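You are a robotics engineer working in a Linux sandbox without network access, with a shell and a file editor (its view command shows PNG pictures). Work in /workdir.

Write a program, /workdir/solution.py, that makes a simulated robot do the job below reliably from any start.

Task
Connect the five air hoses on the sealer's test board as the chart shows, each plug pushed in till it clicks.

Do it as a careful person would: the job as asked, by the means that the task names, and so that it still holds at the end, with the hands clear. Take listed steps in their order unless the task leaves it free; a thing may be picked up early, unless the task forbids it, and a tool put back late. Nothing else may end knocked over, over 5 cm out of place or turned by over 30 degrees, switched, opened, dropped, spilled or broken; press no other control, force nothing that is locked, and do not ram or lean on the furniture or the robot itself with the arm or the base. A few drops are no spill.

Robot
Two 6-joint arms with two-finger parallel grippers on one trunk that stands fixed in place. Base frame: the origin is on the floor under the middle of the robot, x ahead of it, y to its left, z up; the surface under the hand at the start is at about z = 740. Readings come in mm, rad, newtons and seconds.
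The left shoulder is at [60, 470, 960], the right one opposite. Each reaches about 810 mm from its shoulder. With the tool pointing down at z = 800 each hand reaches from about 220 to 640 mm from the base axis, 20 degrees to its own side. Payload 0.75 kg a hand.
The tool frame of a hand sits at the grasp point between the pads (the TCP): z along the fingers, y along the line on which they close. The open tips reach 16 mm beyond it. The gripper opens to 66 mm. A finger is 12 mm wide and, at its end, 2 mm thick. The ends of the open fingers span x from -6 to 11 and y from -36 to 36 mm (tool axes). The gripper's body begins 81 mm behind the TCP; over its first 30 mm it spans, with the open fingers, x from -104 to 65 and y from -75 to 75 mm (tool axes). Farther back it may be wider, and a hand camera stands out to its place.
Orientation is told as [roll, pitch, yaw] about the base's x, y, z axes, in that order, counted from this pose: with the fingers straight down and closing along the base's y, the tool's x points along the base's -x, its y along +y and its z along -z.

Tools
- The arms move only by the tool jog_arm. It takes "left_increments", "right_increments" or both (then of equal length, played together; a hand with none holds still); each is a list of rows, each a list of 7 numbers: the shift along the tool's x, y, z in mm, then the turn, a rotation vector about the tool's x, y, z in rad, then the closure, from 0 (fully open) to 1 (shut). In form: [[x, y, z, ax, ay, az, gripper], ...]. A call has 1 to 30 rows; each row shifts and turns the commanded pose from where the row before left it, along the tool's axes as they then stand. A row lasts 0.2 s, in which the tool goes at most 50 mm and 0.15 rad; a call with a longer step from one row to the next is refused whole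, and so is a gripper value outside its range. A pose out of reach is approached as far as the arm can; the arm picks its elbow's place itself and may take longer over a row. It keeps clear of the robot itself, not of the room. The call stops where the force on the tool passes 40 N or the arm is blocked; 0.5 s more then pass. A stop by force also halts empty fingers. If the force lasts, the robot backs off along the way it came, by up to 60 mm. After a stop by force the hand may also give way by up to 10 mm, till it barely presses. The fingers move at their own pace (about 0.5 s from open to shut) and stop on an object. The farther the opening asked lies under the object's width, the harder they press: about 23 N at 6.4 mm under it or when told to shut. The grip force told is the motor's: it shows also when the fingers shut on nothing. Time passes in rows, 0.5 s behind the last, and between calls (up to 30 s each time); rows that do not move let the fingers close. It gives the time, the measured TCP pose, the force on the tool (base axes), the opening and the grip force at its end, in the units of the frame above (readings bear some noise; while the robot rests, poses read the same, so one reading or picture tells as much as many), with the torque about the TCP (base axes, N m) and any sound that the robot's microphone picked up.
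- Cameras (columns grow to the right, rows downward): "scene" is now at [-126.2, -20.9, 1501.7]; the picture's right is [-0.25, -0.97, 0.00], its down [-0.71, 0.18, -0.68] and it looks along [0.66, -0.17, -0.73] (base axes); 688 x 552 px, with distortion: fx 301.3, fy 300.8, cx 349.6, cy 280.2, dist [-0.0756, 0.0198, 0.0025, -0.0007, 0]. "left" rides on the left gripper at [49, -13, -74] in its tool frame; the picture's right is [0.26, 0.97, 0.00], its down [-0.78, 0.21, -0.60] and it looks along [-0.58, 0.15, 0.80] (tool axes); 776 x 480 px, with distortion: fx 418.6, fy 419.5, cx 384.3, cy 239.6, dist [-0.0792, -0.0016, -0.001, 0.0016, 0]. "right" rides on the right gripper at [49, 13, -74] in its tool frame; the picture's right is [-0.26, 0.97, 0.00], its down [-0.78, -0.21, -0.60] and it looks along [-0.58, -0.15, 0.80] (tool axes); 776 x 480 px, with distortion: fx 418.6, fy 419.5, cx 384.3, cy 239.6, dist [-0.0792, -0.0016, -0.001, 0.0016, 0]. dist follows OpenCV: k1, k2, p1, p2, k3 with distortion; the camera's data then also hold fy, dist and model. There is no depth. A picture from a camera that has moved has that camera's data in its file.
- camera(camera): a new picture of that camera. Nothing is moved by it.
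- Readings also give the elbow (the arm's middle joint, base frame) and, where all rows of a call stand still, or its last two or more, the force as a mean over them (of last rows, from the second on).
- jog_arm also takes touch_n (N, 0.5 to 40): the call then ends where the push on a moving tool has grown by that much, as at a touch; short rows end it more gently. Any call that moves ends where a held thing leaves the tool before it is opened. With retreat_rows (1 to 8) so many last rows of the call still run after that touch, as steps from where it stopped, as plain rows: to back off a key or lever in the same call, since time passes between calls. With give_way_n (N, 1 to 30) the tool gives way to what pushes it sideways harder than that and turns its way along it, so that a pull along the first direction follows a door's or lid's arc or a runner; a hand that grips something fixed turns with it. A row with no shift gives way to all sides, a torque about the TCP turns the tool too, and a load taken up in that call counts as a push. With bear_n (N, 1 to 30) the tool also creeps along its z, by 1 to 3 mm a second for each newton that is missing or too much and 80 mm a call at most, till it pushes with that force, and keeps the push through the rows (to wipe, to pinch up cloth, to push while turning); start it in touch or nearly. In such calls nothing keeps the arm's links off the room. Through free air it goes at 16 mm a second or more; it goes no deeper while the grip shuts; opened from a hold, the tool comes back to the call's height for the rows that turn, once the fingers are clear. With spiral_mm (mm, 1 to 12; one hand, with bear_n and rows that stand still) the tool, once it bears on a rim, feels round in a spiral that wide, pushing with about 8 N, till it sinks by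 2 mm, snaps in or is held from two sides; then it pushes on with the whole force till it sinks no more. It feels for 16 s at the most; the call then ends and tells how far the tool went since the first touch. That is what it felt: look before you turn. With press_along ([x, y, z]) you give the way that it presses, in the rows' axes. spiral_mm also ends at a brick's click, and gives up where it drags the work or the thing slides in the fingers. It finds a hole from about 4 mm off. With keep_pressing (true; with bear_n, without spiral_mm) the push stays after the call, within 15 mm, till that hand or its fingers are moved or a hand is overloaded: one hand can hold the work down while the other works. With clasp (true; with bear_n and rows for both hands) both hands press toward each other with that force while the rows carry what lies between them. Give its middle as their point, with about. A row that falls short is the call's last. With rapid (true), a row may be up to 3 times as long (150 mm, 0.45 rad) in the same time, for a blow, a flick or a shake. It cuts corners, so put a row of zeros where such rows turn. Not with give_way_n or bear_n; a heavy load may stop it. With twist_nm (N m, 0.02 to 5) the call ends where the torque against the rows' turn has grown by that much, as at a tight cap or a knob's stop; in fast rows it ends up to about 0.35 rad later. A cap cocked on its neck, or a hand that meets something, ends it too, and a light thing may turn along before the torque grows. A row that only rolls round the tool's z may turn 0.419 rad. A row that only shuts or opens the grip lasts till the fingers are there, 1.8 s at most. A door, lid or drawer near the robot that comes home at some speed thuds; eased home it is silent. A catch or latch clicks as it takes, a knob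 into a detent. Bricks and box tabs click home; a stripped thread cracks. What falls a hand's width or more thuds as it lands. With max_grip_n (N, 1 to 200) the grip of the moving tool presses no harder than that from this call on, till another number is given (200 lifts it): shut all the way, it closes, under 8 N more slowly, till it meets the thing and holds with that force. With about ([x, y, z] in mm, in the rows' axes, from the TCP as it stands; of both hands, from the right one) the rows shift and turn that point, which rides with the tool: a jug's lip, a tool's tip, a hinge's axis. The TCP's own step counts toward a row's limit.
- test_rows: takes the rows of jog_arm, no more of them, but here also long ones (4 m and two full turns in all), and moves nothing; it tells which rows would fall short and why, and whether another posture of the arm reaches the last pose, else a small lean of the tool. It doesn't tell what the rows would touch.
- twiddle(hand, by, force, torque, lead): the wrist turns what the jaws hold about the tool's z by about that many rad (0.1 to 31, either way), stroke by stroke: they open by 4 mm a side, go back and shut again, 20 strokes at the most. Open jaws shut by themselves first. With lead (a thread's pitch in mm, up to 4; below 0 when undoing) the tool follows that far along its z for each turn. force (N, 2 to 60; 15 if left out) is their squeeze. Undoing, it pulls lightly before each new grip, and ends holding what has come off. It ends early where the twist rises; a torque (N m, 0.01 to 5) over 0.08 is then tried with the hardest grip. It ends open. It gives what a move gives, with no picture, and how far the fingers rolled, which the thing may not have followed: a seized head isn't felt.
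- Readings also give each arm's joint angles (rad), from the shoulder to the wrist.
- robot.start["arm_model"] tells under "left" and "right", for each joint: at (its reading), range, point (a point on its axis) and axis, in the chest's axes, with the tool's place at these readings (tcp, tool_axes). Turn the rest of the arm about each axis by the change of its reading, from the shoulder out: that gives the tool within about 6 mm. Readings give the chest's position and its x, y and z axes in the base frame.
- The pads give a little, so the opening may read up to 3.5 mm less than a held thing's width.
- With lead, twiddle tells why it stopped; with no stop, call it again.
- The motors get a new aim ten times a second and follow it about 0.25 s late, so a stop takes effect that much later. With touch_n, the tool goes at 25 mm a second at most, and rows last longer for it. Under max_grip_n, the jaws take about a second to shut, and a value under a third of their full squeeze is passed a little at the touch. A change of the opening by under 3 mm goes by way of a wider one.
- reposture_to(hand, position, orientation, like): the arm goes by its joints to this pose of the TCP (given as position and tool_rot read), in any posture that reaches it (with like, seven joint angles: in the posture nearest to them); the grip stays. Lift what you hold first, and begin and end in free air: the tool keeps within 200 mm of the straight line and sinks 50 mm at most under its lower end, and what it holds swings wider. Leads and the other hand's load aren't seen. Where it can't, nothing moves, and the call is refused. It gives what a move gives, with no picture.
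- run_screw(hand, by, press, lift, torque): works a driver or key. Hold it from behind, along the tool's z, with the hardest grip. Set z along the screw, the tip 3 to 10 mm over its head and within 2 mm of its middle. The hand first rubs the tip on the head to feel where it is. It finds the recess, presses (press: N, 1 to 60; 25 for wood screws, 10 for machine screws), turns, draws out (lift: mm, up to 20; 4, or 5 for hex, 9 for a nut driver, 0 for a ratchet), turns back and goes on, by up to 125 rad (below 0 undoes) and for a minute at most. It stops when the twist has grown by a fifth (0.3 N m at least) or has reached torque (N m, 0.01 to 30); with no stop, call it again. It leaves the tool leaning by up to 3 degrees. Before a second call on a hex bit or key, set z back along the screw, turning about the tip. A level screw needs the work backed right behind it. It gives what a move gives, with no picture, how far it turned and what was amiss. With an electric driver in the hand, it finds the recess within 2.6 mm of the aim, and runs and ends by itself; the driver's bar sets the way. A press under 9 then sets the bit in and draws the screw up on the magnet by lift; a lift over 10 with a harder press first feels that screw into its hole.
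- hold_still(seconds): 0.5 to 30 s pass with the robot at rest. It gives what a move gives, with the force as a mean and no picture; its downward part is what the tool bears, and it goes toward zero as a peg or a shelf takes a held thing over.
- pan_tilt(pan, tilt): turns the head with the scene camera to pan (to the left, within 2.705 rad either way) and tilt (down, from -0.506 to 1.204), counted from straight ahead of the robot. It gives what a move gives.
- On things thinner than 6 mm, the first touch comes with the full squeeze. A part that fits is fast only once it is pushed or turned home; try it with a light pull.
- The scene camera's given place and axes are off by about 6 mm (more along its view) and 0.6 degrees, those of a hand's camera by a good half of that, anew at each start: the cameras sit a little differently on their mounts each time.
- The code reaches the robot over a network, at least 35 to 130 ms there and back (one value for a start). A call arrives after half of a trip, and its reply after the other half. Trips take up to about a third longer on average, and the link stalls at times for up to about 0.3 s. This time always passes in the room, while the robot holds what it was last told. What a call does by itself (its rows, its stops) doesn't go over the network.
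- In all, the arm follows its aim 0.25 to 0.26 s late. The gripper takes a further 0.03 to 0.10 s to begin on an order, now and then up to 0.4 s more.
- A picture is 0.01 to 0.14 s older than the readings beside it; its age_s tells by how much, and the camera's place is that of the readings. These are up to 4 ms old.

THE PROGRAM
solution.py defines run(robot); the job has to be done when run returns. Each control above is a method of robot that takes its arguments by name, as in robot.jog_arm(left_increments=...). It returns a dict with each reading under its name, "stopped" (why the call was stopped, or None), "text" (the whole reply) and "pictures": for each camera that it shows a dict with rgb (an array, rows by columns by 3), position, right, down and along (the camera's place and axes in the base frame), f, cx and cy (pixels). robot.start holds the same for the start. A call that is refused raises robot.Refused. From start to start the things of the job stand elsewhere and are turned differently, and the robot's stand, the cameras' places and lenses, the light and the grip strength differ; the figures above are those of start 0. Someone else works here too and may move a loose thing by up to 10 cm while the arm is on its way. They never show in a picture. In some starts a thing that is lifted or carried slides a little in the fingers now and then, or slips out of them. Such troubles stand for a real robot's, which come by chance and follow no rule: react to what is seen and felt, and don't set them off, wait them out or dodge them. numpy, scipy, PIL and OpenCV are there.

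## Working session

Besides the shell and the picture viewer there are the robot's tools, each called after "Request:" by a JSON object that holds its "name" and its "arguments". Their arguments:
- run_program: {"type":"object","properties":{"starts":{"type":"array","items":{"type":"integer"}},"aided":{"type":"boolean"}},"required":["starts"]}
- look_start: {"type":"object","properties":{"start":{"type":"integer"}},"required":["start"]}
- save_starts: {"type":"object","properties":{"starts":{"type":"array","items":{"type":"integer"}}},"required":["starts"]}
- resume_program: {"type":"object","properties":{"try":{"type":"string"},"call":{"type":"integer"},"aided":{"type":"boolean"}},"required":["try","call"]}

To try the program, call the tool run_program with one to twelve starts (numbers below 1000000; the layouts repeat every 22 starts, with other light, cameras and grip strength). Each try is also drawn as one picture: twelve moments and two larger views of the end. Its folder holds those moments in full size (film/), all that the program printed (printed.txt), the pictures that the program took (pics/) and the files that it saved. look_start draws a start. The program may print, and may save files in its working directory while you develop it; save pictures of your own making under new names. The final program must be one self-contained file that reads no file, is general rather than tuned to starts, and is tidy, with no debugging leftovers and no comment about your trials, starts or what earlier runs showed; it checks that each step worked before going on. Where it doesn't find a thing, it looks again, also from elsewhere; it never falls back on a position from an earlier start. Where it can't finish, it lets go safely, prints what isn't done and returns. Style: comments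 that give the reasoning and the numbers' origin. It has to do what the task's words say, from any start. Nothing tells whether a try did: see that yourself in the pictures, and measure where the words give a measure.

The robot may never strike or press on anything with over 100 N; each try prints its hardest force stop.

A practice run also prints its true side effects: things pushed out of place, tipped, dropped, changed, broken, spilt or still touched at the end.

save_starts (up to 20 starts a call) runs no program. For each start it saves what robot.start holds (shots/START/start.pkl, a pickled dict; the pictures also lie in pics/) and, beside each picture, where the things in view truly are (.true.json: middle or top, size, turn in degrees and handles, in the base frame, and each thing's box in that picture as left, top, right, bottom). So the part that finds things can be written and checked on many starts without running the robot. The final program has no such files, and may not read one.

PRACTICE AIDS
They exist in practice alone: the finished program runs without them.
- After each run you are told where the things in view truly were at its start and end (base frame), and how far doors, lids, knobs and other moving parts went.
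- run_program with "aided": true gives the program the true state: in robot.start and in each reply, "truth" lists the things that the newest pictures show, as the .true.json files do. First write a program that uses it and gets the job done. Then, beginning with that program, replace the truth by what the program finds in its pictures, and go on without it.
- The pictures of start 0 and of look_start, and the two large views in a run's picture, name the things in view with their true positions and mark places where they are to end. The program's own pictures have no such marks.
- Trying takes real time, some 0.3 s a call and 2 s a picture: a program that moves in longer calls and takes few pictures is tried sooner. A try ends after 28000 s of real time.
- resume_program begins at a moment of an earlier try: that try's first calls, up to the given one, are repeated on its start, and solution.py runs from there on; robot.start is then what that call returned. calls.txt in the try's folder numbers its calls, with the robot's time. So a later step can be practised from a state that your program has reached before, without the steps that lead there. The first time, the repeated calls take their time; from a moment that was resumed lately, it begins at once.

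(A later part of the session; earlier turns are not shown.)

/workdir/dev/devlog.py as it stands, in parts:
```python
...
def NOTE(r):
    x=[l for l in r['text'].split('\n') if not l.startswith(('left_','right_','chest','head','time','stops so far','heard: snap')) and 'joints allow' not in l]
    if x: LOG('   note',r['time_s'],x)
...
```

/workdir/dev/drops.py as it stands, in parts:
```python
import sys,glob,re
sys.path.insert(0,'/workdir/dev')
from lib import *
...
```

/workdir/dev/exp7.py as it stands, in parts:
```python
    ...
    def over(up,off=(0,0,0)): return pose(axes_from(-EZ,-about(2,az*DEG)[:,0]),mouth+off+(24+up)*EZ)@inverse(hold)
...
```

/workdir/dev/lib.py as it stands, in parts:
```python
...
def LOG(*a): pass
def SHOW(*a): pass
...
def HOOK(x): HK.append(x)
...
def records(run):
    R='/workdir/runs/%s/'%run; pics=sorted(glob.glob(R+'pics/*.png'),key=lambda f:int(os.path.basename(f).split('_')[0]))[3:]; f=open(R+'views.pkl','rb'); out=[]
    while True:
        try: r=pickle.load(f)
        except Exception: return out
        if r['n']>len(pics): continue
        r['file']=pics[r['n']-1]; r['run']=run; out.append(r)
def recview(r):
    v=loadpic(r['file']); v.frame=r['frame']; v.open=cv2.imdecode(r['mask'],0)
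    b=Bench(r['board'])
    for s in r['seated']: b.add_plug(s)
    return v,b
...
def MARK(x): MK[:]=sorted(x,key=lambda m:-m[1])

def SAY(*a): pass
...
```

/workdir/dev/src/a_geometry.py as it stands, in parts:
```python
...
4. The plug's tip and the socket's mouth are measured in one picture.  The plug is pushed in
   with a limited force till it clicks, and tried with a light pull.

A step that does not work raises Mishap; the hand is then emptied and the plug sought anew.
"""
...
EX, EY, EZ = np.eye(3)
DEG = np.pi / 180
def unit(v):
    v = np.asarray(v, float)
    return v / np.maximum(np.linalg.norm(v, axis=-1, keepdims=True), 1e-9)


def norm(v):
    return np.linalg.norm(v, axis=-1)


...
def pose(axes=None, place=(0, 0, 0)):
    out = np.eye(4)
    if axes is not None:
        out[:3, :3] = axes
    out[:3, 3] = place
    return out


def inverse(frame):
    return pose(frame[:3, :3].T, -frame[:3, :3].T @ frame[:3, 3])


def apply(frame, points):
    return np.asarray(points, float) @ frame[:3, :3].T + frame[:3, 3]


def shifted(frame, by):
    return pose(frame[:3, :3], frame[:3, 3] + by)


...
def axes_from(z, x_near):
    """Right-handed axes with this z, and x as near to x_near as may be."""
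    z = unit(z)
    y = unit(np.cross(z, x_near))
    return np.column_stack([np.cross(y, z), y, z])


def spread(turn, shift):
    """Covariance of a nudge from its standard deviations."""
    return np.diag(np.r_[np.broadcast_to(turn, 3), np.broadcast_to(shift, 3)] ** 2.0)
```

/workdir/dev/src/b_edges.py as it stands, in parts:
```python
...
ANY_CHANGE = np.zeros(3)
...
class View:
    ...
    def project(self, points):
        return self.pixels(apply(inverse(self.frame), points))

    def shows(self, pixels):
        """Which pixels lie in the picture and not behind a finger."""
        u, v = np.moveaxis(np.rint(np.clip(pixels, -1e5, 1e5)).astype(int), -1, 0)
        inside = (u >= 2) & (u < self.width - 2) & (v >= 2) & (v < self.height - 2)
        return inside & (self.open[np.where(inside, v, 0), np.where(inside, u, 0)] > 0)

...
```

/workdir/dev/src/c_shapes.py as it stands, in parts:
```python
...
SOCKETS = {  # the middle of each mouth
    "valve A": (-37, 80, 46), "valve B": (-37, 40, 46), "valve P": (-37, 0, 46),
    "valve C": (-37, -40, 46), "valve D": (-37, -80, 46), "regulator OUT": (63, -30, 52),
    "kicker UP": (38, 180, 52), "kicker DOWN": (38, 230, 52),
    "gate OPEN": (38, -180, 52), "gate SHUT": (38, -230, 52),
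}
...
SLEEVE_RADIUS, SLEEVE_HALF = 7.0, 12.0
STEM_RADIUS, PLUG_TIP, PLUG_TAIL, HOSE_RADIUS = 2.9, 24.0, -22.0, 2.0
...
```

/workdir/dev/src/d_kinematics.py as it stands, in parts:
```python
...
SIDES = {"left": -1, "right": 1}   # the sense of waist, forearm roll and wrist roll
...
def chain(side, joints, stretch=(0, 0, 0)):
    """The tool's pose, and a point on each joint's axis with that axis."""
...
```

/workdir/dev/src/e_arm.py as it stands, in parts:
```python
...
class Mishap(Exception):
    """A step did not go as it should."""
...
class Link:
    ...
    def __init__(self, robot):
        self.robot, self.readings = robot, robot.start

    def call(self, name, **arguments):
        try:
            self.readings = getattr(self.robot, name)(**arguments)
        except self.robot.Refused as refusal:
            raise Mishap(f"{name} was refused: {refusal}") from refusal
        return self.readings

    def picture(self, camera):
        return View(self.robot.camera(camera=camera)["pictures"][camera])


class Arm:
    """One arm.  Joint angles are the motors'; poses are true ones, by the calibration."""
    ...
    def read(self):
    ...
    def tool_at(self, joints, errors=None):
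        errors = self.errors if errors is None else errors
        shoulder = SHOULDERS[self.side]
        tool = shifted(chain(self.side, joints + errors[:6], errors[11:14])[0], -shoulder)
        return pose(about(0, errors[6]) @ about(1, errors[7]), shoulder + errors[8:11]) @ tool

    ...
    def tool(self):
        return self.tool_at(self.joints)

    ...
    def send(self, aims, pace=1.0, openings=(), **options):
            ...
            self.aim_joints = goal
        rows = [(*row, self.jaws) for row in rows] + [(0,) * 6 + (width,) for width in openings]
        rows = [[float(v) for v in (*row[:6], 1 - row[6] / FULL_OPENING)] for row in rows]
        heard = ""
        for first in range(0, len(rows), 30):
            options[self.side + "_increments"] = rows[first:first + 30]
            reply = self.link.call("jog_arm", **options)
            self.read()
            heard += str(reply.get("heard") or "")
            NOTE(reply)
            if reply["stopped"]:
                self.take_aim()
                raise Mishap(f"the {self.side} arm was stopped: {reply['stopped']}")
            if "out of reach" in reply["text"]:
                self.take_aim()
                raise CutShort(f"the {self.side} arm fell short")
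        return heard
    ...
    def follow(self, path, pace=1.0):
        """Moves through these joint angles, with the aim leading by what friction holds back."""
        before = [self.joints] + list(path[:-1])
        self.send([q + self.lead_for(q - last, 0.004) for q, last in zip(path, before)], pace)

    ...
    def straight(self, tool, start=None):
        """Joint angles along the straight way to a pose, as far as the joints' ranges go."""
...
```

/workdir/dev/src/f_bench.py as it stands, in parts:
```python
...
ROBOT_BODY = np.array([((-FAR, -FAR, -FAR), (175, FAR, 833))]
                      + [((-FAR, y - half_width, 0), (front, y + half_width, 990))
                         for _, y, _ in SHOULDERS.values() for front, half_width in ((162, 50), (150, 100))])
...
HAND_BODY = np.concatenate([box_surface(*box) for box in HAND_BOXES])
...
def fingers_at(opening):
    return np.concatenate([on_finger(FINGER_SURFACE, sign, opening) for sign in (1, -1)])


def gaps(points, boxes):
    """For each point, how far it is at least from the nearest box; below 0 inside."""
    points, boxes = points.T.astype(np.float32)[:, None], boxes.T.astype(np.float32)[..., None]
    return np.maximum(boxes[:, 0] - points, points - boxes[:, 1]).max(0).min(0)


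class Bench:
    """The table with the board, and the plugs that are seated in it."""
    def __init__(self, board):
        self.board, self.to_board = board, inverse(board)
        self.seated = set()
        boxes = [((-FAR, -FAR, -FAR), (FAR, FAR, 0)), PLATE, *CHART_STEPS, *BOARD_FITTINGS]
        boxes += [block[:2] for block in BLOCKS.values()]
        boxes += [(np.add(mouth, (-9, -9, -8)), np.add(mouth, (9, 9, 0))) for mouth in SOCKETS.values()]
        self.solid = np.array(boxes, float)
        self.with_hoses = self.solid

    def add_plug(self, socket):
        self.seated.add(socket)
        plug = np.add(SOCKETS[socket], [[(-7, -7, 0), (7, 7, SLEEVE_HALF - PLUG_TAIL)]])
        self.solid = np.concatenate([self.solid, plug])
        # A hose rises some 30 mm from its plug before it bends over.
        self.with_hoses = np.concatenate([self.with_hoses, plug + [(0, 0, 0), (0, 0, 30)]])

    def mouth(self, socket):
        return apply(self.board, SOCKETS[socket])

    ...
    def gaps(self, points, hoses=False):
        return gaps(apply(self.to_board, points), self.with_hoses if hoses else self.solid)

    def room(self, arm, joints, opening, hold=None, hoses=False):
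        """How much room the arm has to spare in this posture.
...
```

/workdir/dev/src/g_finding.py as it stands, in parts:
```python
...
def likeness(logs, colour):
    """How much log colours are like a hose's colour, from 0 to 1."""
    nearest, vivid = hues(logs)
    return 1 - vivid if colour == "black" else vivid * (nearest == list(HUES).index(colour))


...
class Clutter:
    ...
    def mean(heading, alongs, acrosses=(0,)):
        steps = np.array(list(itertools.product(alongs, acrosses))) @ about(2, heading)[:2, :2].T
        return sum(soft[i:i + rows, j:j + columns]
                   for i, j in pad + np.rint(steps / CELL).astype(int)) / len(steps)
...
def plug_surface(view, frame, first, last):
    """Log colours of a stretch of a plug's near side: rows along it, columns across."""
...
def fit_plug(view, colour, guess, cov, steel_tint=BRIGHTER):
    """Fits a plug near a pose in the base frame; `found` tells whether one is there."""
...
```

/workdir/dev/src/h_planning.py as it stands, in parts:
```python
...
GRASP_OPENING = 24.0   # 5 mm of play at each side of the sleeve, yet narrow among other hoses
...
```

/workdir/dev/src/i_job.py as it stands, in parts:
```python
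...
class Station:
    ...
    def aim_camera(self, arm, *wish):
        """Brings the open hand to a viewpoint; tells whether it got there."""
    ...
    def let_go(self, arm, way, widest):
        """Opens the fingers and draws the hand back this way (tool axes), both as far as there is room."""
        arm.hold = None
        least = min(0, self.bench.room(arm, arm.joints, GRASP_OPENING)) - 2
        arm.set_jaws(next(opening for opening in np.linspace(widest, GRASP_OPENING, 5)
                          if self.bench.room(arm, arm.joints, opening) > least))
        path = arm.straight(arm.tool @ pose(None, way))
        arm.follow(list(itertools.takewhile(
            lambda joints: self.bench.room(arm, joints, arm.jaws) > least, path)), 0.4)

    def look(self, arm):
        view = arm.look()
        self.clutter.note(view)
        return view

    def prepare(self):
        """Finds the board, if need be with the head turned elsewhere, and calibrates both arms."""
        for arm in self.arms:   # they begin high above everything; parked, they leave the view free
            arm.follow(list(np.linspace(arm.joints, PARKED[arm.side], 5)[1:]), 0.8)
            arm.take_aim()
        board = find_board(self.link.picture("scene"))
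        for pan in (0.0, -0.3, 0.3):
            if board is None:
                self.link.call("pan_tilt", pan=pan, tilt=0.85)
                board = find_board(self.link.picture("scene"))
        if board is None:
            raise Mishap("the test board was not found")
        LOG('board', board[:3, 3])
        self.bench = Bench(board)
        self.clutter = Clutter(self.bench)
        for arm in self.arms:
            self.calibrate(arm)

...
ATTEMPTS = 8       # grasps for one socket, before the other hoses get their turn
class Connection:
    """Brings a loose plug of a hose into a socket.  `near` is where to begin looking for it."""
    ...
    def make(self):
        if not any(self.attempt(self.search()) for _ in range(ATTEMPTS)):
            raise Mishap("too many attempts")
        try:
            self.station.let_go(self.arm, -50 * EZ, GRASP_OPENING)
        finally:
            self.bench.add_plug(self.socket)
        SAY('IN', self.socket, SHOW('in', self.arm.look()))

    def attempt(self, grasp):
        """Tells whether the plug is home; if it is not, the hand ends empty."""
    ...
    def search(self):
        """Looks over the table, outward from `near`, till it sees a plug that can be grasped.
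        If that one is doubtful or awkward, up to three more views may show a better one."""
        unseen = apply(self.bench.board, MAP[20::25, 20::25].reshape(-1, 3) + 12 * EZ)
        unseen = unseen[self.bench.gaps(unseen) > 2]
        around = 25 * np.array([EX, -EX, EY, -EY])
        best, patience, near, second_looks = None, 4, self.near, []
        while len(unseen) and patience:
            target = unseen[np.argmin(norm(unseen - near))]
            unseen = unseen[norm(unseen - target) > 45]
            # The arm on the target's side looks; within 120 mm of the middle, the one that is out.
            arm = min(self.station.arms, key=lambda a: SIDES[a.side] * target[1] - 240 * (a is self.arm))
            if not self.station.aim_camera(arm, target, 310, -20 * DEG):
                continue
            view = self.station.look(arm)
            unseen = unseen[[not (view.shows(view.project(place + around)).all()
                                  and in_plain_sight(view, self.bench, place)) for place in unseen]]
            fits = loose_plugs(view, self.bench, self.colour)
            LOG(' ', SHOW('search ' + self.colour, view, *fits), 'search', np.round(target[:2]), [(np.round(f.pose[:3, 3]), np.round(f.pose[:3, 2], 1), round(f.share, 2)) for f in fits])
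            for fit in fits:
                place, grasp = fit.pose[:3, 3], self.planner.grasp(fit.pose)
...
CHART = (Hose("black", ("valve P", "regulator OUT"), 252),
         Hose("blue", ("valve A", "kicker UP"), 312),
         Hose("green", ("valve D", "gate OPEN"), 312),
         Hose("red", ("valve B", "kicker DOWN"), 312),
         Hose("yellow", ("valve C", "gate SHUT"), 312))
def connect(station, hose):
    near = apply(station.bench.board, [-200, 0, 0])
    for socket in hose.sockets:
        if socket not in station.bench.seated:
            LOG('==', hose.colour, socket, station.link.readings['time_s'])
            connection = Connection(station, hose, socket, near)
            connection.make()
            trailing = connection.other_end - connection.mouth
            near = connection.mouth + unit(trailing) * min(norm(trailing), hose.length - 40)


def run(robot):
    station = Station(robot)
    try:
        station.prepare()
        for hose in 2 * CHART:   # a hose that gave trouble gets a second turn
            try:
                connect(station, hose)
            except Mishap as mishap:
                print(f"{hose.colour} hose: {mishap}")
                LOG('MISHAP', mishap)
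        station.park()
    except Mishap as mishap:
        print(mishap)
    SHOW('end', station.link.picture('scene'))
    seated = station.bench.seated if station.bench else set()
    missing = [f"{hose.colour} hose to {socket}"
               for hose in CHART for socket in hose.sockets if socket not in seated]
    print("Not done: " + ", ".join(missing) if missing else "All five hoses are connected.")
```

View /workdir/tmp/dsheet.png

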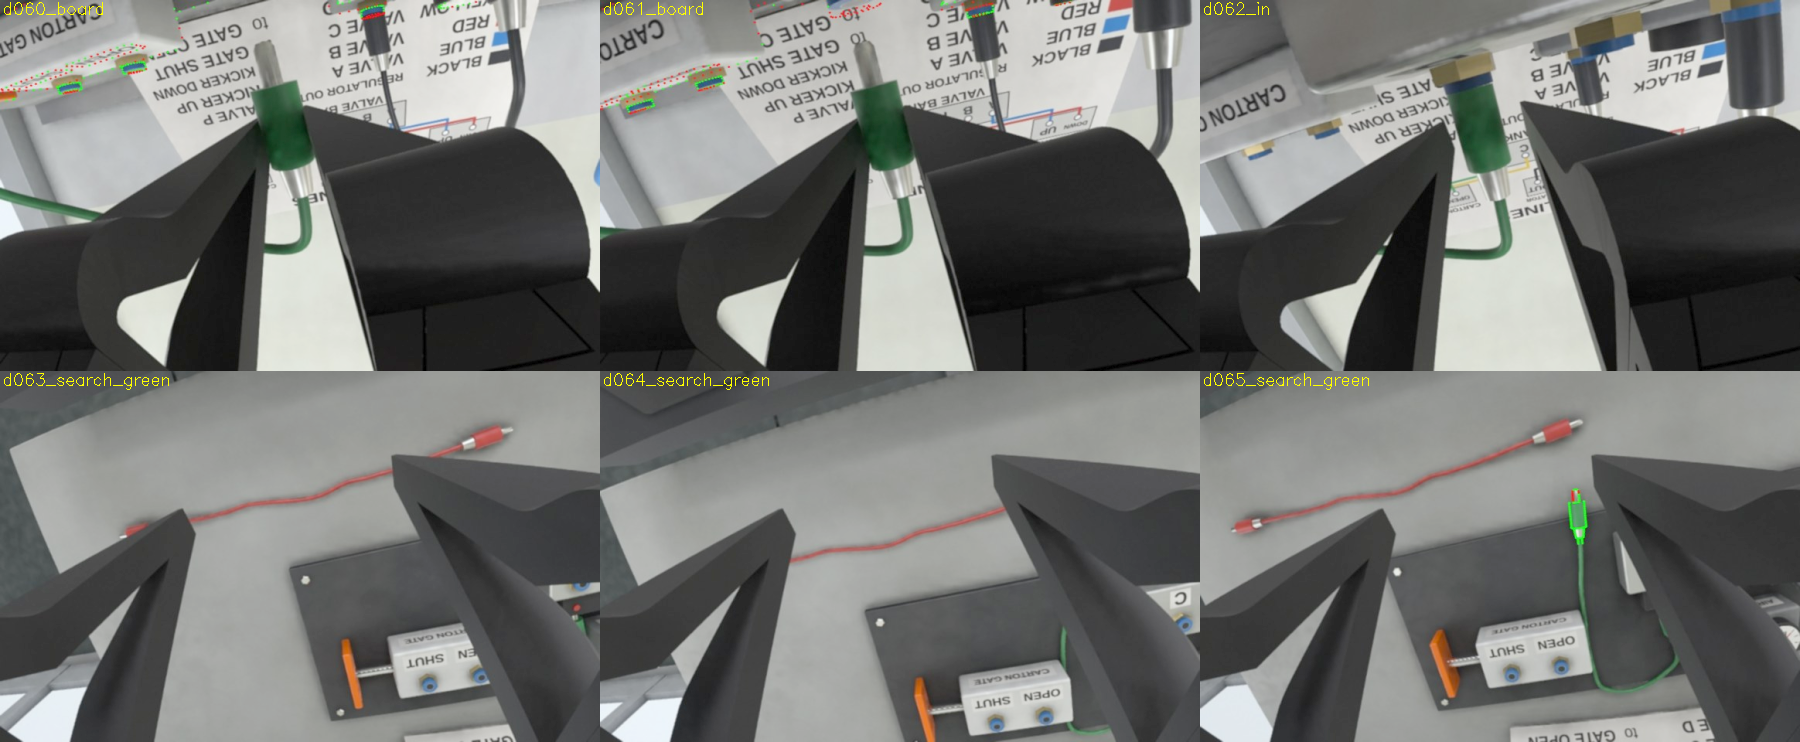

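```bash
cd /workdir && cat dev/lib.py | head -30; cat > dev/backoff.py <<'E'
import glob,pickle,sys,re
import numpy as np
src=''.join(open(f).read() for f in sorted(glob.glob('/workdir/dev/src/*.py')))
exec(''.join(l for l in src.splitlines(True) if not re.match(r'\s*(LOG|SHOW|SAY|NOTE|HOOK|MARK)\(',l)))
np.set_printoptions(precision=1,suppress=True,linewidth=170)
def recs(run):
    f=open(run+'/views.pkl','rb'); out=[]
    while True:
        try: out.append(pickle.load(f))
        except EOFError: return out
if __name__=='__main__':
  n=0
  for run in sorted(sum((glob.glob('runs/%s_*'%k) for k in sys.argv[1:]),[])):
    R=recs(run); seen=set()
    for r in R:
        if r['name']=='in':
            s=(r['seated']-seen).pop(); seen=set(r['seated']); n+=1
            p=apply(inverse(r['tool']),apply(r['board'],SOCKETS[s])+11*EZ)
            if p[2]<55: print(run[5:],s,p,r['joints']/DEG,'pitch %.0f'%(np.arcsin(-r['tool'][2,2])/DEG),r['tool'][:3,3])
  print(n)
E
python dev/backoff.py 017 020 031 036
```

```text
import glob,os,pickle,json,time,sys
_d=os.path.dirname(os.path.abspath(__file__))
for _f in sorted(glob.glob(_d+'/src/*.py')): exec(compile(open(_f).read(),_f,'exec'))
np.set_printoptions(precision=2,suppress=True,linewidth=170)
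def rpypose(o,h): return pose(Rotation.from_euler('xyz',o[h+'_tool_rot']).as_matrix()@np.diag([-1.,1,-1]),o[h+'_position'])
def draw(view,*fits,mask=True):
    im=np.clip(view.rgb[...,::-1],0,255).astype(np.uint8).copy()
    if mask:
        cs,_=cv2.findContours(1-view.open,cv2.RETR_LIST,cv2.CHAIN_APPROX_NONE); cv2.drawContours(im,cs,-1,(255,0,255),1)
    for f in fits:
        if f is None: continue
        e,p,n,j,s=f._layout(f.step,0)
        if not len(e): continue
        off,tr,sh=f._measure(e,p,n,2)
        for q,o,t,v in zip(p,off,tr,sh):
            if v: cv2.circle(im,tuple(np.rint(q*8).astype(int)),7,(0,255,0) if t>0 and abs(o)<1 else (0,0,255),-1,cv2.LINE_AA,3)
    return im
def sheet(ims,cols,path='/workdir/tmp/a.png',sc=1):
    ims=[cv2.resize(i,None,fx=sc,fy=sc,interpolation=cv2.INTER_AREA) for i in ims]
    H=max(i.shape[0] for i in ims);W=max(i.shape[1] for i in ims)
    ims=[np.pad(i,((0,H-i.shape[0]),(0,W-i.shape[1]),(0,0))) for i in ims]
    while len(ims)%cols: ims.append(ims[0]*0)
    cv2.imwrite(path,np.vstack([np.hstack(ims[i:i+cols]) for i in range(0,len(ims),cols)]))
def LOG(*a): pass
def SHOW(*a): pass
HK=[]
def HOOK(x): HK.append(x)
def loadpic(f):
    p=json.load(open(f[:-4]+'.json')); p['rgb']=cv2.imread(f)[...,::-1]; return View(p)
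def records(run):
036_start472077 valve D [ 4.9 -1.4 14.5] [  61.1   43.2  115.8 -113.6   63.6  159.1] pitch 16 [ 430.7 -157.9  805.6]
400
```

```bash
cd /workdir && sed -n 30,60p dev/lib.py; cat > dev/t40.py <<'E'
exec(open('dev/backoff.py').read().split("if __name__")[0])
r=[r for r in recs('runs/036_start472077') if r['n']==62][0]
arm=Arm.__new__(Arm); arm.side='right'; arm.errors,arm.told_mount=r['arms'][1]; arm.joints=r['joints']; arm.hold=None; arm.jaws=arm.opening=24
b=Bench(r['board'])
for s in r['seated']-{'valve D'}: b.add_plug(s)
print(arm.errors[:6]/DEG,arm.errors[8:11],b.room(arm,arm.joints,24))
def parts(q):
    tool,(told,piv,_)=arm.tool_at(q),chain(arm.side,q)
    pts=np.concatenate([fingers_at(24),HAND_BODY]); m=np.minimum(7,0.1*(16-pts[:,2])-2)
    G=[b.gaps(apply(tool,pts))-m,gaps(apply(tool,pts)-arm.errors[8:11],ROBOT_BODY)-m,gaps(apply(told,pts),ROBOT_BODY)-m]
    return [(round(float(g.min()),1),pts[g.argmin()]) for g in G]
print(parts(arm.joints))
for q in arm.straight(arm.tool@pose(None,-50*EZ)): print(q/DEG,b.room(arm,q,24),parts(q))
E
python dev/t40.py; awk '$2>333 && $2<350' runs/036_start472077/calls.txt | tr '\n' ';'
```

```text
def records(run):
    R='/workdir/runs/%s/'%run; pics=sorted(glob.glob(R+'pics/*.png'),key=lambda f:int(os.path.basename(f).split('_')[0]))[3:]; f=open(R+'views.pkl','rb'); out=[]
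    while True:
        try: r=pickle.load(f)
        except Exception: return out
        if r['n']>len(pics): continue
        r['file']=pics[r['n']-1]; r['run']=run; out.append(r)
def recview(r):
    v=loadpic(r['file']); v.frame=r['frame']; v.open=cv2.imdecode(r['mask'],0)
    b=Bench(r['board'])
    for s in r['seated']: b.add_plug(s)
    return v,b
LAY={0:(532,-130),1:(482,-80),2:(532,-80),3:(482,20),4:(532,-80),5:(532,-80),6:(482,20),7:(482,70),8:(582,-130),9:(482,-30),10:(482,-30),11:(482,-130),12:(532,-30),13:(532,-130),14:(532,-80),15:(482,70),16:(482,-80),17:(532,-80),18:(482,-30),19:(532,-30),20:(582,-130),21:(482,-80)}
def trueplugs(r,colour):
    off=r['board'][:3,3]-[*LAY[int(r['run'].split('start')[1].split('_')[0])%22],740]
    return [(np.array(t['centre'])+off,t.get('tilt',0)) for t in r['truth'] or [] if t['name']==colour+' hose plug']
def crop(v,x,txt,f=None,size=130,gain=1.0):
    d=norm(x-v.frame[:3,3]); h=int(42*420/d)
    im=np.pad(draw(v,f,mask=False),((h,h),(h,h),(0,0))); u,w=np.clip(v.project(x).astype(int),0,[775,479]); c=cv2.resize(im[w:w+2*h,u:u+2*h],(size,size),interpolation=cv2.INTER_CUBIC)
    c=(255*(c/255.)**gain).astype(np.uint8); cv2.putText(c,txt,(1,11),0,.38,(0,255,255),1); return c
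def trueposes(r,colour):
    off=r['board'][:3,3]-[*LAY[int(r['run'].split('start')[1].split('_')[0])%22],740]
    C=[np.array(c)+off for t in r['truth'] or [] if t['name']==colour+' air hose' for c in t['corners']]; out=[]
    for x,t in trueplugs(r,colour):
        c=min(C,key=lambda c:norm(c-x),default=None)
        out.append((x,unit(x-c) if c is not None and norm(x-c)<25 else None))
    return out
MK=[]
def MARK(x): MK[:]=sorted(x,key=lambda m:-m[1])

def SAY(*a): pass
[-0.2 -0.4 -0.1  1.2  1.8  0.8] [ 4.4 -1.8 -1.4] 8.558457183837891
[(8.6, array([ 11.9, -13.6,  -1. ])), (13.3, array([  35.,   30., -230.])), (10.4, array([  35.,   30., -230.]))]
[  63.3   41.9  117.8 -111.6   64.7  159.5] -3.19482421875 [(13.6, array([  9. , -16.1,  12. ])), (-1.1, array([  35.,  -30., -230.])), (-3.2, array([  35.,   30., -230.]))]
[  65.7   40.6  119.6 -109.5   65.6  159.8] -2.4443359375 [(23.2, array([  3.1, -14. ,  16. ])), (-0.1, array([  35. ,  -30. , -217.3])), (-2.4, array([  35. ,   30. , -217.3]))]
[  68.2   39.4  121.3 -107.2   66.6  160. ] -1.6939697265625 [(28.2, array([ 65., -24., -70.])), (1.0, array([  35. ,  -30. , -204.6])), (-1.7, array([  35. ,   30. , -204.6]))]
223 333.3 s jog_arm;224 334.1 s jog_arm;225 334.9 s jog_arm;226 335.6 s jog_arm;227 337.8 s jog_arm;228 338.9 s jog_arm;229 340.2 s jog_arm;230 340.3 s camera;231 346.9 s jog_arm;232 347.9 s jog_arm;233 347.9 s camera;234 349.5 s jog_arm;235 349.6 s camera;
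```

```bash
cd /workdir && sed -n '/^def fit_plug/,/^def /p;/^def in_plain_sight/,/^def /p' dev/src/g_finding.py; grep -n "ANY_CHANGE\|seated_along\|^def \|^class " dev/src/g_finding.py dev/src/b_edges.py | cut -d: -f3- | cut -c1-140; grep -n "SEAT_DEPTH\|^PLUG_\|^SLEEVE" dev/src/c_shapes.py | cut -c1-170
```

```text
def fit_plug(view, colour, guess, cov, steel_tint=BRIGHTER):
    """Fits a plug near a pose in the base frame; `found` tells whether one is there."""
    fit = Fit(view, lambda eye: plug_edges(colour, steel_tint, eye), inverse(view.frame) @ guess, cov)
    fit.pose = view.frame @ fit.run().frame
    fit.striking = colour != "black" or looks_black(view, fit.frame)
    # On the black plate, only the steel of a black plug has edges.
    if colour == "black" and fit.support and fit.striking:
        along = fit.edges["at"][:, 2]
        steel = (norm(fit.edges["at"][:, :2]) + fit.edges["round"] < 5.5) & (along >= PLUG_TAIL)
        ends = [fit.agree[end].sum() / max(end.sum(), 12)
                for end in (steel & (along < 0), steel & (along > 0))]
        fit.share = max(fit.share, np.sqrt(np.prod(ends)))
    fit.found = fit.share > 0.25 and likeness(plug_surface(view, fit.frame, -9, 9), colour).mean() > 0.4
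    return fit


def looks_black(view, frame):
def in_plain_sight(view, bench, place):
    """Whether the camera looks down steeply on a place, with no part of the board between."""
    sight = unit(view.frame[:3, 3] - place)
    return sight[2] > 0.6 and bench.gaps(place + np.outer(np.arange(4, 100, 4), sight)).min() > 2


def loose_plugs(view, bench, colour):
def find_board(view):
def finger_silhouette(views):
def log_colours(view, pixels):
def hues(logs):
def likeness(logs, colour):
def patches(logs, colour, width):
class Clutter:
def colours_beside(view, plug, own_colour):
def sampler(plane):
def coloured_mark(like, heading):
def black_mark(bright, heading, scale):
def sleeve_marks(view, board, colour):
def lying(place, heading):
def plug_surface(view, frame, first, last):
def fit_plug(view, colour, guess, cov, steel_tint=BRIGHTER):
def looks_black(view, frame):
def sense_evidence(view, colour, frame):
def settled(bench, eye, place, axis):
def fit_loose_plug(view, bench, colour, guess, leeway):
def in_plain_sight(view, bench, place):
def loose_plugs(view, bench, colour):
               if not bench.seated_along(eye, place)]
ANY_CHANGE = np.zeros(3)
def edge_points(at, along, out, tint, rounding=0.0, slack=0.1):
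def line_edge(a, b, out, tint, spacing, rounding=0.0, slack=0.1):
def rectangle_edge(middle, half_u, half_v, tint, spacing, slack=0.1):
def circle_edge(middle, radius, tint, count, slack=0.1):
def cylinder_sides(foot, top, radius, eye, tint, spacing, slack=0.1):
def cylinder_outline(foot, height, radius, eye, tint, count):
def box_outline(low, high, eye, tint, spacing, rounding, slack):
def hidden_by_box(points, eye, low, high):
class View:
class Fit:
def thinned(pixels, normals, cell):
def best_apart(points, score, distance, count):
49:SLEEVE_RADIUS, SLEEVE_HALF = 7.0, 12.0
52:PLUG_PROFILE = np.array([   # z and radius
56:SEAT_DEPTH = PLUG_TIP - SLEEVE_HALF   # a plug is home when its sleeve meets the collar
```

```bash
cd /workdir && sed -n '/^def log_colours/,/^def patches/p;/^def plug_surface/,/^def fit_plug/p;/^def looks_black/,/^def sense/p' dev/src/g_finding.py; cat > dev/t41.py <<'E'
exec(open('dev/lib.py').read().replace("os.path.dirname(os.path.abspath(__file__))","'/workdir/dev'"))
from multiprocessing import Pool
COL={s:h.colour for h in CHART for s in h.sockets}
def one(run):
    out=[]; done=set()
    for r in records(run):
        if not r['name'].startswith(('search','board')) or r['n'] in done or r['n']<4 or r['hold'] is not None: continue
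        done.add(r['n']); v,b=recview(r)
        for s in SOCKETS:
            place=b.mouth(s)+SLEEVE_HALF*EZ; d=v.frame[:3,3]-place
            if not v.shows(v.project(place+20*np.array([EZ,-EZ,EY,-EY]))).all() or norm(d)>400: continue
            f=fit_plug(v,COL[s],pose(axes_from(-EZ,d),place),spread([0.02,0.02,0.001],2),ANY_CHANGE)
            seated=s in r['seated'] and not (run.endswith('472077') and s=='valve D')
            out.append((run,r['n'],s,seated,np.arccos(unit(d)[2])/DEG,norm(d),f.share,bool(f.found),likeness(plug_surface(v,f.frame,-9,9),COL[s]).mean(),f.pose[2,3]-place[2]))
    return out
runs=[os.path.basename(d) for k in('017','020','031','036') for d in sorted(glob.glob('runs/%s_*'%k))]
with Pool(6) as p: R=sum(p.map(one,runs),[])
pickle.dump(R,open('tmp/seat.pkl','wb'))
for lo,hi in((0,20),(20,30),(30,40),(40,60)):
  for c in('black','blue','red','green','yellow'):
    print(lo,hi,c,end=': ')
    for seated in(1,0):
        X=[r for r in R if lo<=r[4]<hi and COL[r[2]]==c and r[3]==seated]
        print('seated' if seated else 'empty','%d/%d'%(sum(r[7] for r in X),len(X)),np.percentile([r[6] for r in X],[0,50,100]) if X else '',np.percentile([r[8] for r in X],[0,50,100]) if X else '',end=' | ')
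    print()
E
OMP_NUM_THREADS=1 OPENBLAS_NUM_THREADS=1 timeout 560 python dev/t41.py
```

```text
def log_colours(view, pixels):
    """Log colours against the picture's median, which is the grey of table or plate."""
    grey = np.median(view.rgb[::4, ::4][view.open[::4, ::4] > 0], 0)
    return np.log(view.colours(pixels) / grey + 0.08)


def hues(logs):
    """The index in HUES of the hue nearest to log colours, and how vivid they are, from 0 to 1."""
    red, green, blue = np.moveaxis(logs, -1, 0)
    chroma = (2 * red - green - blue) / np.sqrt(6) + 1j * (green - blue) / np.sqrt(2)
    nearest = np.argmin([np.abs(wrap(np.angle(chroma) - hue)) for hue in HUES.values()], 0)
    return nearest, np.clip(np.abs(chroma) / 0.2 - 0.7, 0, 1)   # green, the palest, has 0.4 or more


def likeness(logs, colour):
    """How much log colours are like a hose's colour, from 0 to 1."""
    nearest, vivid = hues(logs)
    return 1 - vivid if colour == "black" else vivid * (nearest == list(HUES).index(colour))


def patches(logs, colour, width):
def plug_surface(view, frame, first, last):
    """Log colours of a stretch of a plug's near side: rows along it, columns across."""
    eye, along = inverse(frame)[:3, 3], np.linspace(first, last, 9)
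    angles = np.arctan2(eye[1], eye[0]) + np.linspace(-0.7, 0.7, 5)
    ring = np.c_[np.cos(angles), np.sin(angles), 0 * angles]
    points = np.multiply.outer(np.interp(along, *PLUG_PROFILE.T), ring) + np.outer(along, EZ)[:, None]
    return log_colours(view, view.pixels(apply(frame, points)))


def fit_plug(view, colour, guess, cov, steel_tint=BRIGHTER):
def looks_black(view, frame):
    """Whether a fitted plug has an evenly dark sleeve between bright steel ends.

    True plugs step up by about 1 in log brightness and vary by under 0.06 along the sleeve."""
    ferrule, sleeve, stem = (plug_surface(view, frame, *stretch).mean(2)
                             for stretch in ((-20.5, -14.5), (-9, 9), (15, 21.5)))
    return (ferrule.mean() > np.median(sleeve) + 0.45 and stem.mean() > np.median(sleeve) + 0.2
            and np.std(sleeve - sleeve.mean(0)) < 0.12)


def sense_evidence(view, colour, frame):
0 20 black: seated 6/6 [0.37 0.55 0.65] [1. 1. 1.] | empty 7/7 [0.26 0.33 0.4 ] [0.52 0.75 0.91] | 
0 20 blue: seated 1/1 [0.47 0.47 0.47] [0.97 0.97 0.97] | empty 57/87 [0.03 0.32 0.53] [0.   0.81 1.  ] | 
0 20 red: seated 0/0   | empty 0/11 [0.13 0.23 0.38] [0. 0. 0.] | 
0 20 green: seated 7/7 [0.48 0.6  0.62] [0.85 0.91 0.97] | empty 0/142 [0.   0.22 0.39] [0. 0. 0.] | 
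0 20 yellow: seated 0/0   | empty 0/39 [0.04 0.22 0.31] [0.   0.03 0.14] | 
20 30 black: seated 14/14 [0.51 0.57 0.7 ] [0.98 1.   1.  ] | empty 12/80 [0.08 0.21 0.35] [0.3  0.61 1.  ] | 
20 30 blue: seated 1/1 [0.71 0.71 0.71] [1. 1. 1.] | empty 18/69 [0.03 0.24 0.3 ] [0.   0.67 0.99] | 
20 30 red: seated 0/0   | empty 0/66 [0.08 0.13 0.24] [0.   0.   0.25] | 
20 30 green: seated 5/5 [0.56 0.6  0.65] [1. 1. 1.] | empty 0/87 [0.02 0.16 0.23] [0. 0. 0.] | 
20 30 yellow: seated 0/0   | empty 0/106 [0.03 0.15 0.24] [0.   0.05 0.18] | 
30 40 black: seated 136/136 [0.45 0.54 0.62] [0.49 1.   1.  ] | empty 2/182 [0.04 0.19 0.29] [0.28 0.59 1.  ] | 
30 40 blue: seated 92/92 [0.43 0.6  0.68] [0.84 1.   1.  ] | empty 76/181 [0.   0.24 0.35] [0.   0.68 1.  ] | 
30 40 red: seated 40/40 [0.52 0.63 0.73] [1. 1. 1.] | empty 0/287 [0.04 0.16 0.23] [0.   0.   0.26] | 
30 40 green: seated 86/86 [0.49 0.59 0.66] [1. 1. 1.] | empty 0/235 [0.01 0.14 0.27] [0. 0. 0.] | 
30 40 yellow: seated 1/1 [0.68 0.68 0.68] [1. 1. 1.] | empty 0/339 [0.06 0.15 0.27] [0.   0.02 0.21] | 
40 60 black: seated 105/105 [0.43 0.58 0.69] [0.97 1.   1.  ] | empty 46/196 [0.04 0.22 0.34] [0.27 0.74 1.  ] | 
40 60 blue: seated 54/54 [0.38 0.55 0.63] [0.93 1.   1.  ] | empty 19/263 [0.   0.21 0.32] [0.   0.48 1.  ] | 
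40 60 red: seated 33/33 [0.47 0.65 0.73] [1. 1. 1.] | empty 0/278 [0.08 0.16 0.25] [0.  0.  0.2] | 
40 60 green: seated 145/145 [0.51 0.58 0.7 ] [1. 1. 1.] | empty 0/266 [0.02 0.1  0.19] [0. 0. 0.] | 
40 60 yellow: seated 0/0   | empty 0/474 [0.03 0.12 0.29] [0.   0.   0.17] | 
```

```bash
cd /workdir && mkdir -p dev/src_bak7 && cp dev/src/*.py dev/src_bak7/ && grep -n "seated\|add_plug\|\.solid" dev/src/[a-h]*.py | cut -c1-150; python - <<'E'
def edit(p,*pairs):
    s=open(p).read()
    for a,b in pairs:
        assert s.count(a)==1,(p,a,s.count(a)); s=s.replace(a,b)
    open(p,'w').write(s)
edit('dev/src/f_bench.py',
("        self.seated = set()\n",""),
('''        self.solid = np.array(boxes, float)
        self.with_hoses = self.solid

    def add_plug(self, socket):
        self.seated.add(socket)
        plug = np.add(SOCKETS[socket], [[(-7, -7, 0), (7, 7, SLEEVE_HALF - PLUG_TAIL)]])
        self.solid = np.concatenate([self.solid, plug])
        # A hose rises some 30 mm from its plug before it bends over.
        self.with_hoses = np.concatenate([self.with_hoses, plug + [(0, 0, 0), (0, 0, 30)]])
''','''        self.bare = np.array(boxes, float)
        self.set_seated({})

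    def set_seated(self, seated):
        """Notes the sockets that hold a plug, each with that plug's colour."""
        self.seated = seated
        mouths = np.reshape([SOCKETS[socket] for socket in seated], (-1, 1, 3))
        plugs = mouths + [(-7, -7, 0), (7, 7, SLEEVE_HALF - PLUG_TAIL)]
        self.solid = np.concatenate([self.bare, plugs])
        # A hose rises some 30 mm from its plug before it bends over.
        self.with_hoses = np.concatenate([self.bare, plugs + [(0, 0, 0), (0, 0, 30)]])
'''))
edit('dev/src/e_arm.py',
('''        self.robot, self.readings = robot, robot.start
''','''        self.robot, self.readings = robot, robot.start
        self.popped = False   # a plug pops when it is pulled out of its socket
'''),
('''from refusal
        return self.readings
''','''from refusal
        self.popped |= "pop" in self.heard()
        return self.readings

    def heard(self):
        return str(self.readings.get("heard") or "")
'''),
('''heard += str(reply.get("heard") or "")''','''heard += self.link.heard()'''))
edit('dev/src/g_finding.py',
('''def looks_black(view, frame):
''','''def seen_seated(view, bench, socket):
    """Whether a picture shows a plug of the right colour standing in a socket.

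    From near by and 30 degrees or more aslant, some 0.6 of its outline is found;
    at a bare socket, chance gives 0.35 at the most."""
    place = bench.mouth(socket) + SLEEVE_HALF * EZ
    sight = view.frame[:3, 3] - place
    if (norm(sight) > 400 or unit(sight)[2] > np.cos(30 * DEG)
            or not view.shows(view.project(place + 20 * np.array([EY, -EY, EZ, -EZ]))).all()):
        return False
    fit = fit_plug(view, bench.seated[socket], pose(axes_from(-EZ, sight), place),
                   spread([0.02, 0.02, 0.001], 2), ANY_CHANGE)
    LOG('   seated?', socket, fit.share, fit.found)
    return fit.found and fit.share > 0.4


def looks_black(view, frame):
'''))
edit('dev/src/i_job.py',
('''        arm.hold = None
        least = min(0, self.bench.room(arm, arm.joints, GRASP_OPENING)) - 2
''','''        arm.hold = None
        least = min(0, self.bench.room(arm, arm.joints, GRASP_OPENING)) - 2

        def clear(joints):
            return self.bench.room(arm, joints, arm.jaws) > least

'''),
('''        path = arm.straight(arm.tool @ pose(None, way))
        arm.follow(list(itertools.takewhile(
            lambda joints: self.bench.room(arm, joints, arm.jaws) > least, path)), 0.4)
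''','''        # Fingers left beside a plug would hook its hose: with no room behind, the hand rises as it goes.
        paths = [arm.straight(shifted(arm.tool @ pose(None, way), rise * EZ)) for rise in (0, 15, 30, 50)]
        path = next((path for path in paths if all(map(clear, path))), paths[0])
        arm.follow(list(itertools.takewhile(clear, path)), 0.4)

    def arm_toward(self, target):
        """The arm on the target's side; within 120 mm of the middle, the one that is out."""
        return min(self.arms, key=lambda arm: SIDES[arm.side] * target[1] - 240 * (arm is self.arm))
'''),
('''    def prepare(self):
''','''    def review(self):
        """Looks at the seated plugs, if need be from three sides; tells whether all are still in.

        Those that are not seen count as loose again."""
        self.link.popped, seated = False, self.bench.seated
        unseen = sorted(seated, key=lambda socket: norm(self.bench.mouth(socket) - self.arm.tool[:3, 3]))
        for heading, socket in itertools.product((0, 45, -45), unseen):
            target = self.bench.mouth(socket)
            arm = self.arm_toward(target)
            if socket in unseen and self.aim_camera(arm, target, 310, 20 * DEG, heading * DEG):
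                view = arm.look()
                LOG(' ', SHOW('review', view), 'review', socket, heading, arm.tool[:3, 3])
                unseen = [other for other in unseen if not seen_seated(view, self.bench, other)]
        for socket in unseen:
            print(f"The {seated[socket]} plug is no longer seen in {socket}")
        self.bench.set_seated({socket: seated[socket] for socket in seated if socket not in unseen})
        return not unseen

    def prepare(self):
'''),
('''        if not any(self.attempt(self.search()) for _ in range(ATTEMPTS)):
            raise Mishap("too many attempts")
        try:
            self.station.let_go(self.arm, -50 * EZ, GRASP_OPENING)
        finally:
            self.bench.add_plug(self.socket)
        SAY('IN', self.socket, SHOW('in', self.arm.look()))
''','''        """Seats the plug and lets it go; gives False instead if an earlier plug has come out."""
        for _ in range(ATTEMPTS):
            grasp = self.search()
            if self.station.link.popped and not self.station.review():
                return False
            if self.attempt(grasp):
                break
        else:
            raise Mishap("too many attempts")
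        try:
            self.station.let_go(self.arm, -50 * EZ, GRASP_OPENING)
        finally:
            self.bench.set_seated({**self.bench.seated, self.socket: self.colour})
        SAY('IN', self.socket, SHOW('in', self.arm.look()))
        return True
'''),
('''            # The arm on the target's side looks; within 120 mm of the middle, the one that is out.
            arm = min(self.station.arms, key=lambda a: SIDES[a.side] * target[1] - 240 * (a is self.arm))
''','''            arm = self.station.arm_toward(target)
'''),
('''    for socket in hose.sockets:
        if socket not in station.bench.seated:
            LOG('==', hose.colour, socket, station.link.readings['time_s'])
            connection = Connection(station, hose, socket, near)
            connection.make()
''','''    for _ in range(4):   # two plugs, and two more turns in case one comes out
        empty = [socket for socket in hose.sockets if socket not in station.bench.seated]
        if not empty:
            break
        LOG('==', hose.colour, empty[0], station.link.readings['time_s'])
        connection = Connection(station, hose, empty[0], near)
        if connection.make():
'''),
('''        for hose in 2 * CHART:   # a hose that gave trouble gets a second turn
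            try:
                connect(station, hose)
            except Mishap as mishap:
                print(f"{hose.colour} hose: {mishap}")
                LOG('MISHAP', mishap)
''','''        for _ in range(3):   # a hose that gave trouble, or has come out, gets further turns
            for hose in CHART:
                try:
                    connect(station, hose)
                except Mishap as mishap:
                    print(f"{hose.colour} hose: {mishap}")
                    LOG('MISHAP', mishap)
            if station.review() and len(station.bench.seated) == 2 * len(CHART):
                break
'''),
("if station.bench else set()","if station.bench else {}"))
edit('dev/src/a_geometry.py',
('''and tried with a light pull.
''','''and tried with a light pull.
5. At the end, and whenever a plug is heard to pop out, all seated plugs are looked at.
'''))
edit('dev/lib.py',("    for s in r['seated']: b.add_plug(s)\n","    b.set_seated({s:h.colour for h in CHART for s in h.sockets if s in r['seated']})\n"))
E
python dev/final.py; for k in 020 031 036; do cat runs/${k}_*/printed.txt | tr ';' '\n' | grep -E "^ ?(re|lay|M) " | sort | uniq -c | tr '\n' ' '; echo; done; grep -A40 "== yellow valve C" runs/036_start286684/log.txt | grep -E "pick|search|^re|carry|held" | head -8 | cut -c1-200;  grep -A40 "== yellow valve C" runs/020_start90/log.txt | grep -E "pick|search|^re|carry|travel" | head -14| cut -c1-200
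```

```text
dev/src/f_bench.py:57:    """The table with the board, and the plugs that are seated in it."""
dev/src/f_bench.py:61:        self.seated = set()
dev/src/f_bench.py:65:        self.solid = np.array(boxes, float)
dev/src/f_bench.py:66:        self.with_hoses = self.solid
dev/src/f_bench.py:68:    def add_plug(self, socket):
dev/src/f_bench.py:69:        self.seated.add(socket)
dev/src/f_bench.py:71:        self.solid = np.concatenate([self.solid, plug])
dev/src/f_bench.py:78:    def seated_along(self, eye, place):
dev/src/f_bench.py:79:        """Whether the line of sight to a place meets a seated plug."""
dev/src/f_bench.py:81:                   for socket in self.seated)
dev/src/f_bench.py:84:        return gaps(apply(self.to_board, points), self.with_hoses if hoses else self.solid)
dev/src/f_bench.py:139:# A hose whose other plug is seated: where it is fixed, and how far from there the hand may go.
dev/src/g_finding.py:258:               if not bench.seated_along(eye, place)]
unused: ['_', '__init__']
2064 lines; longest 109 ; over 105: 8
      1  M A       1  M UP       1  lay A       8  lay DOWN       4  re B       7  re C       2  re DOWN       1  re OUT 
      1  M B       3  lay DOWN       1  re B       2  re C       1  re DOWN       1  re OUT       1  re SHUT       1 re C 
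      9  lay DOWN       1  lay SHUT       5  re B       8  re C       2  re DOWN       1 re P 
  d093 search [317. -81.] [(([355.,  -5., 747.]), ([-0.1, -1. , -0. ]), (0.69))]
  d094 search [393. 294.] [(([409., 344., 748.]), ([0.1, 1. , 0. ]), (0.74))]
  d095 search [429.  -6.] [(([355.,  -6., 747.]), ([-0.2, -1. , -0. ]), (0.81))]
  d096 search [318. 332.] [(([408., 344., 746.]), ([ 0.1,  1. , -0. ]), (0.75))]
 pick right yellow [354.7  -5.7 747.5] [-0.2 -1.  -0. ] slant 90.0 lean 0.0 along -2 24.0 cost 3.59
   d099 held 0.66 True w 12.9 [ 4.2  0.1 12.9] 87.61
re valve C [ 281.5 -115.4  747. ] [-15.1 -55.3  -0. ]
   d100 held 0.64 True w 12.9 [ 4.9  0.1 10.9] 61.94
  travel left 19 [ 71.  41.  45. 165. -82.  57.] lag [ 0. -1.  3.  4.  5.  1.]
  d094 search [316. -80.] [(([352.,  -6., 749.]), ([-0.1, -1. , -0.1]), (0.72))]
 pick right yellow [351.7  -5.5 749. ] [-0.1 -1.  -0.1] slant 73.0 lean 10.0 along -2 24.0 cost 3.19
  travel left 15 [ -0. -12. 113.  -0.  79.  -0.] lag [-1.  7. -4.  0.  0. -4.]
  travel right 20 [ 62.  50.  58. -13.  81. -16.] lag [  0.  10. -17.  -1.   4.  -3.]
 pick right yellow [352.1  -5.1 746.6] [-0.1 -1.   0. ] slant 90.0 lean 0.0 along -2 24.0 cost 3.59
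  travel right 4 [ 55.  43.  70.   0.  68. -27.] lag [ -2. -13.  13.   3. -10.  -4.]
re valve C [ 281.  -115.6  747. ] [-14.7 -55.4  -0. ]
  travel right 6 [ 57.  30. 101.   0.  51. -17.] lag [ -6. -26.   8.   3.   1.  -5.]
  travel right 20 [ 35.  -7.  96.   0.  92. 125.] lag [-4. -6.  1.  2. -0.  4.]
 carry valve C 0.0 1.27
  travel right 15 [ 57.  37. 104. -96.  50. 136.] lag [ -7.   5.  -2. -11.  -4.   5.]Traceback (most recent call last):
  File "<stdin>", line 169, in <module>
  File "<stdin>", line 4, in edit
AssertionError: ('dev/lib.py', "    for s in r['seated']: b.add_plug(s)\n", 2)
```

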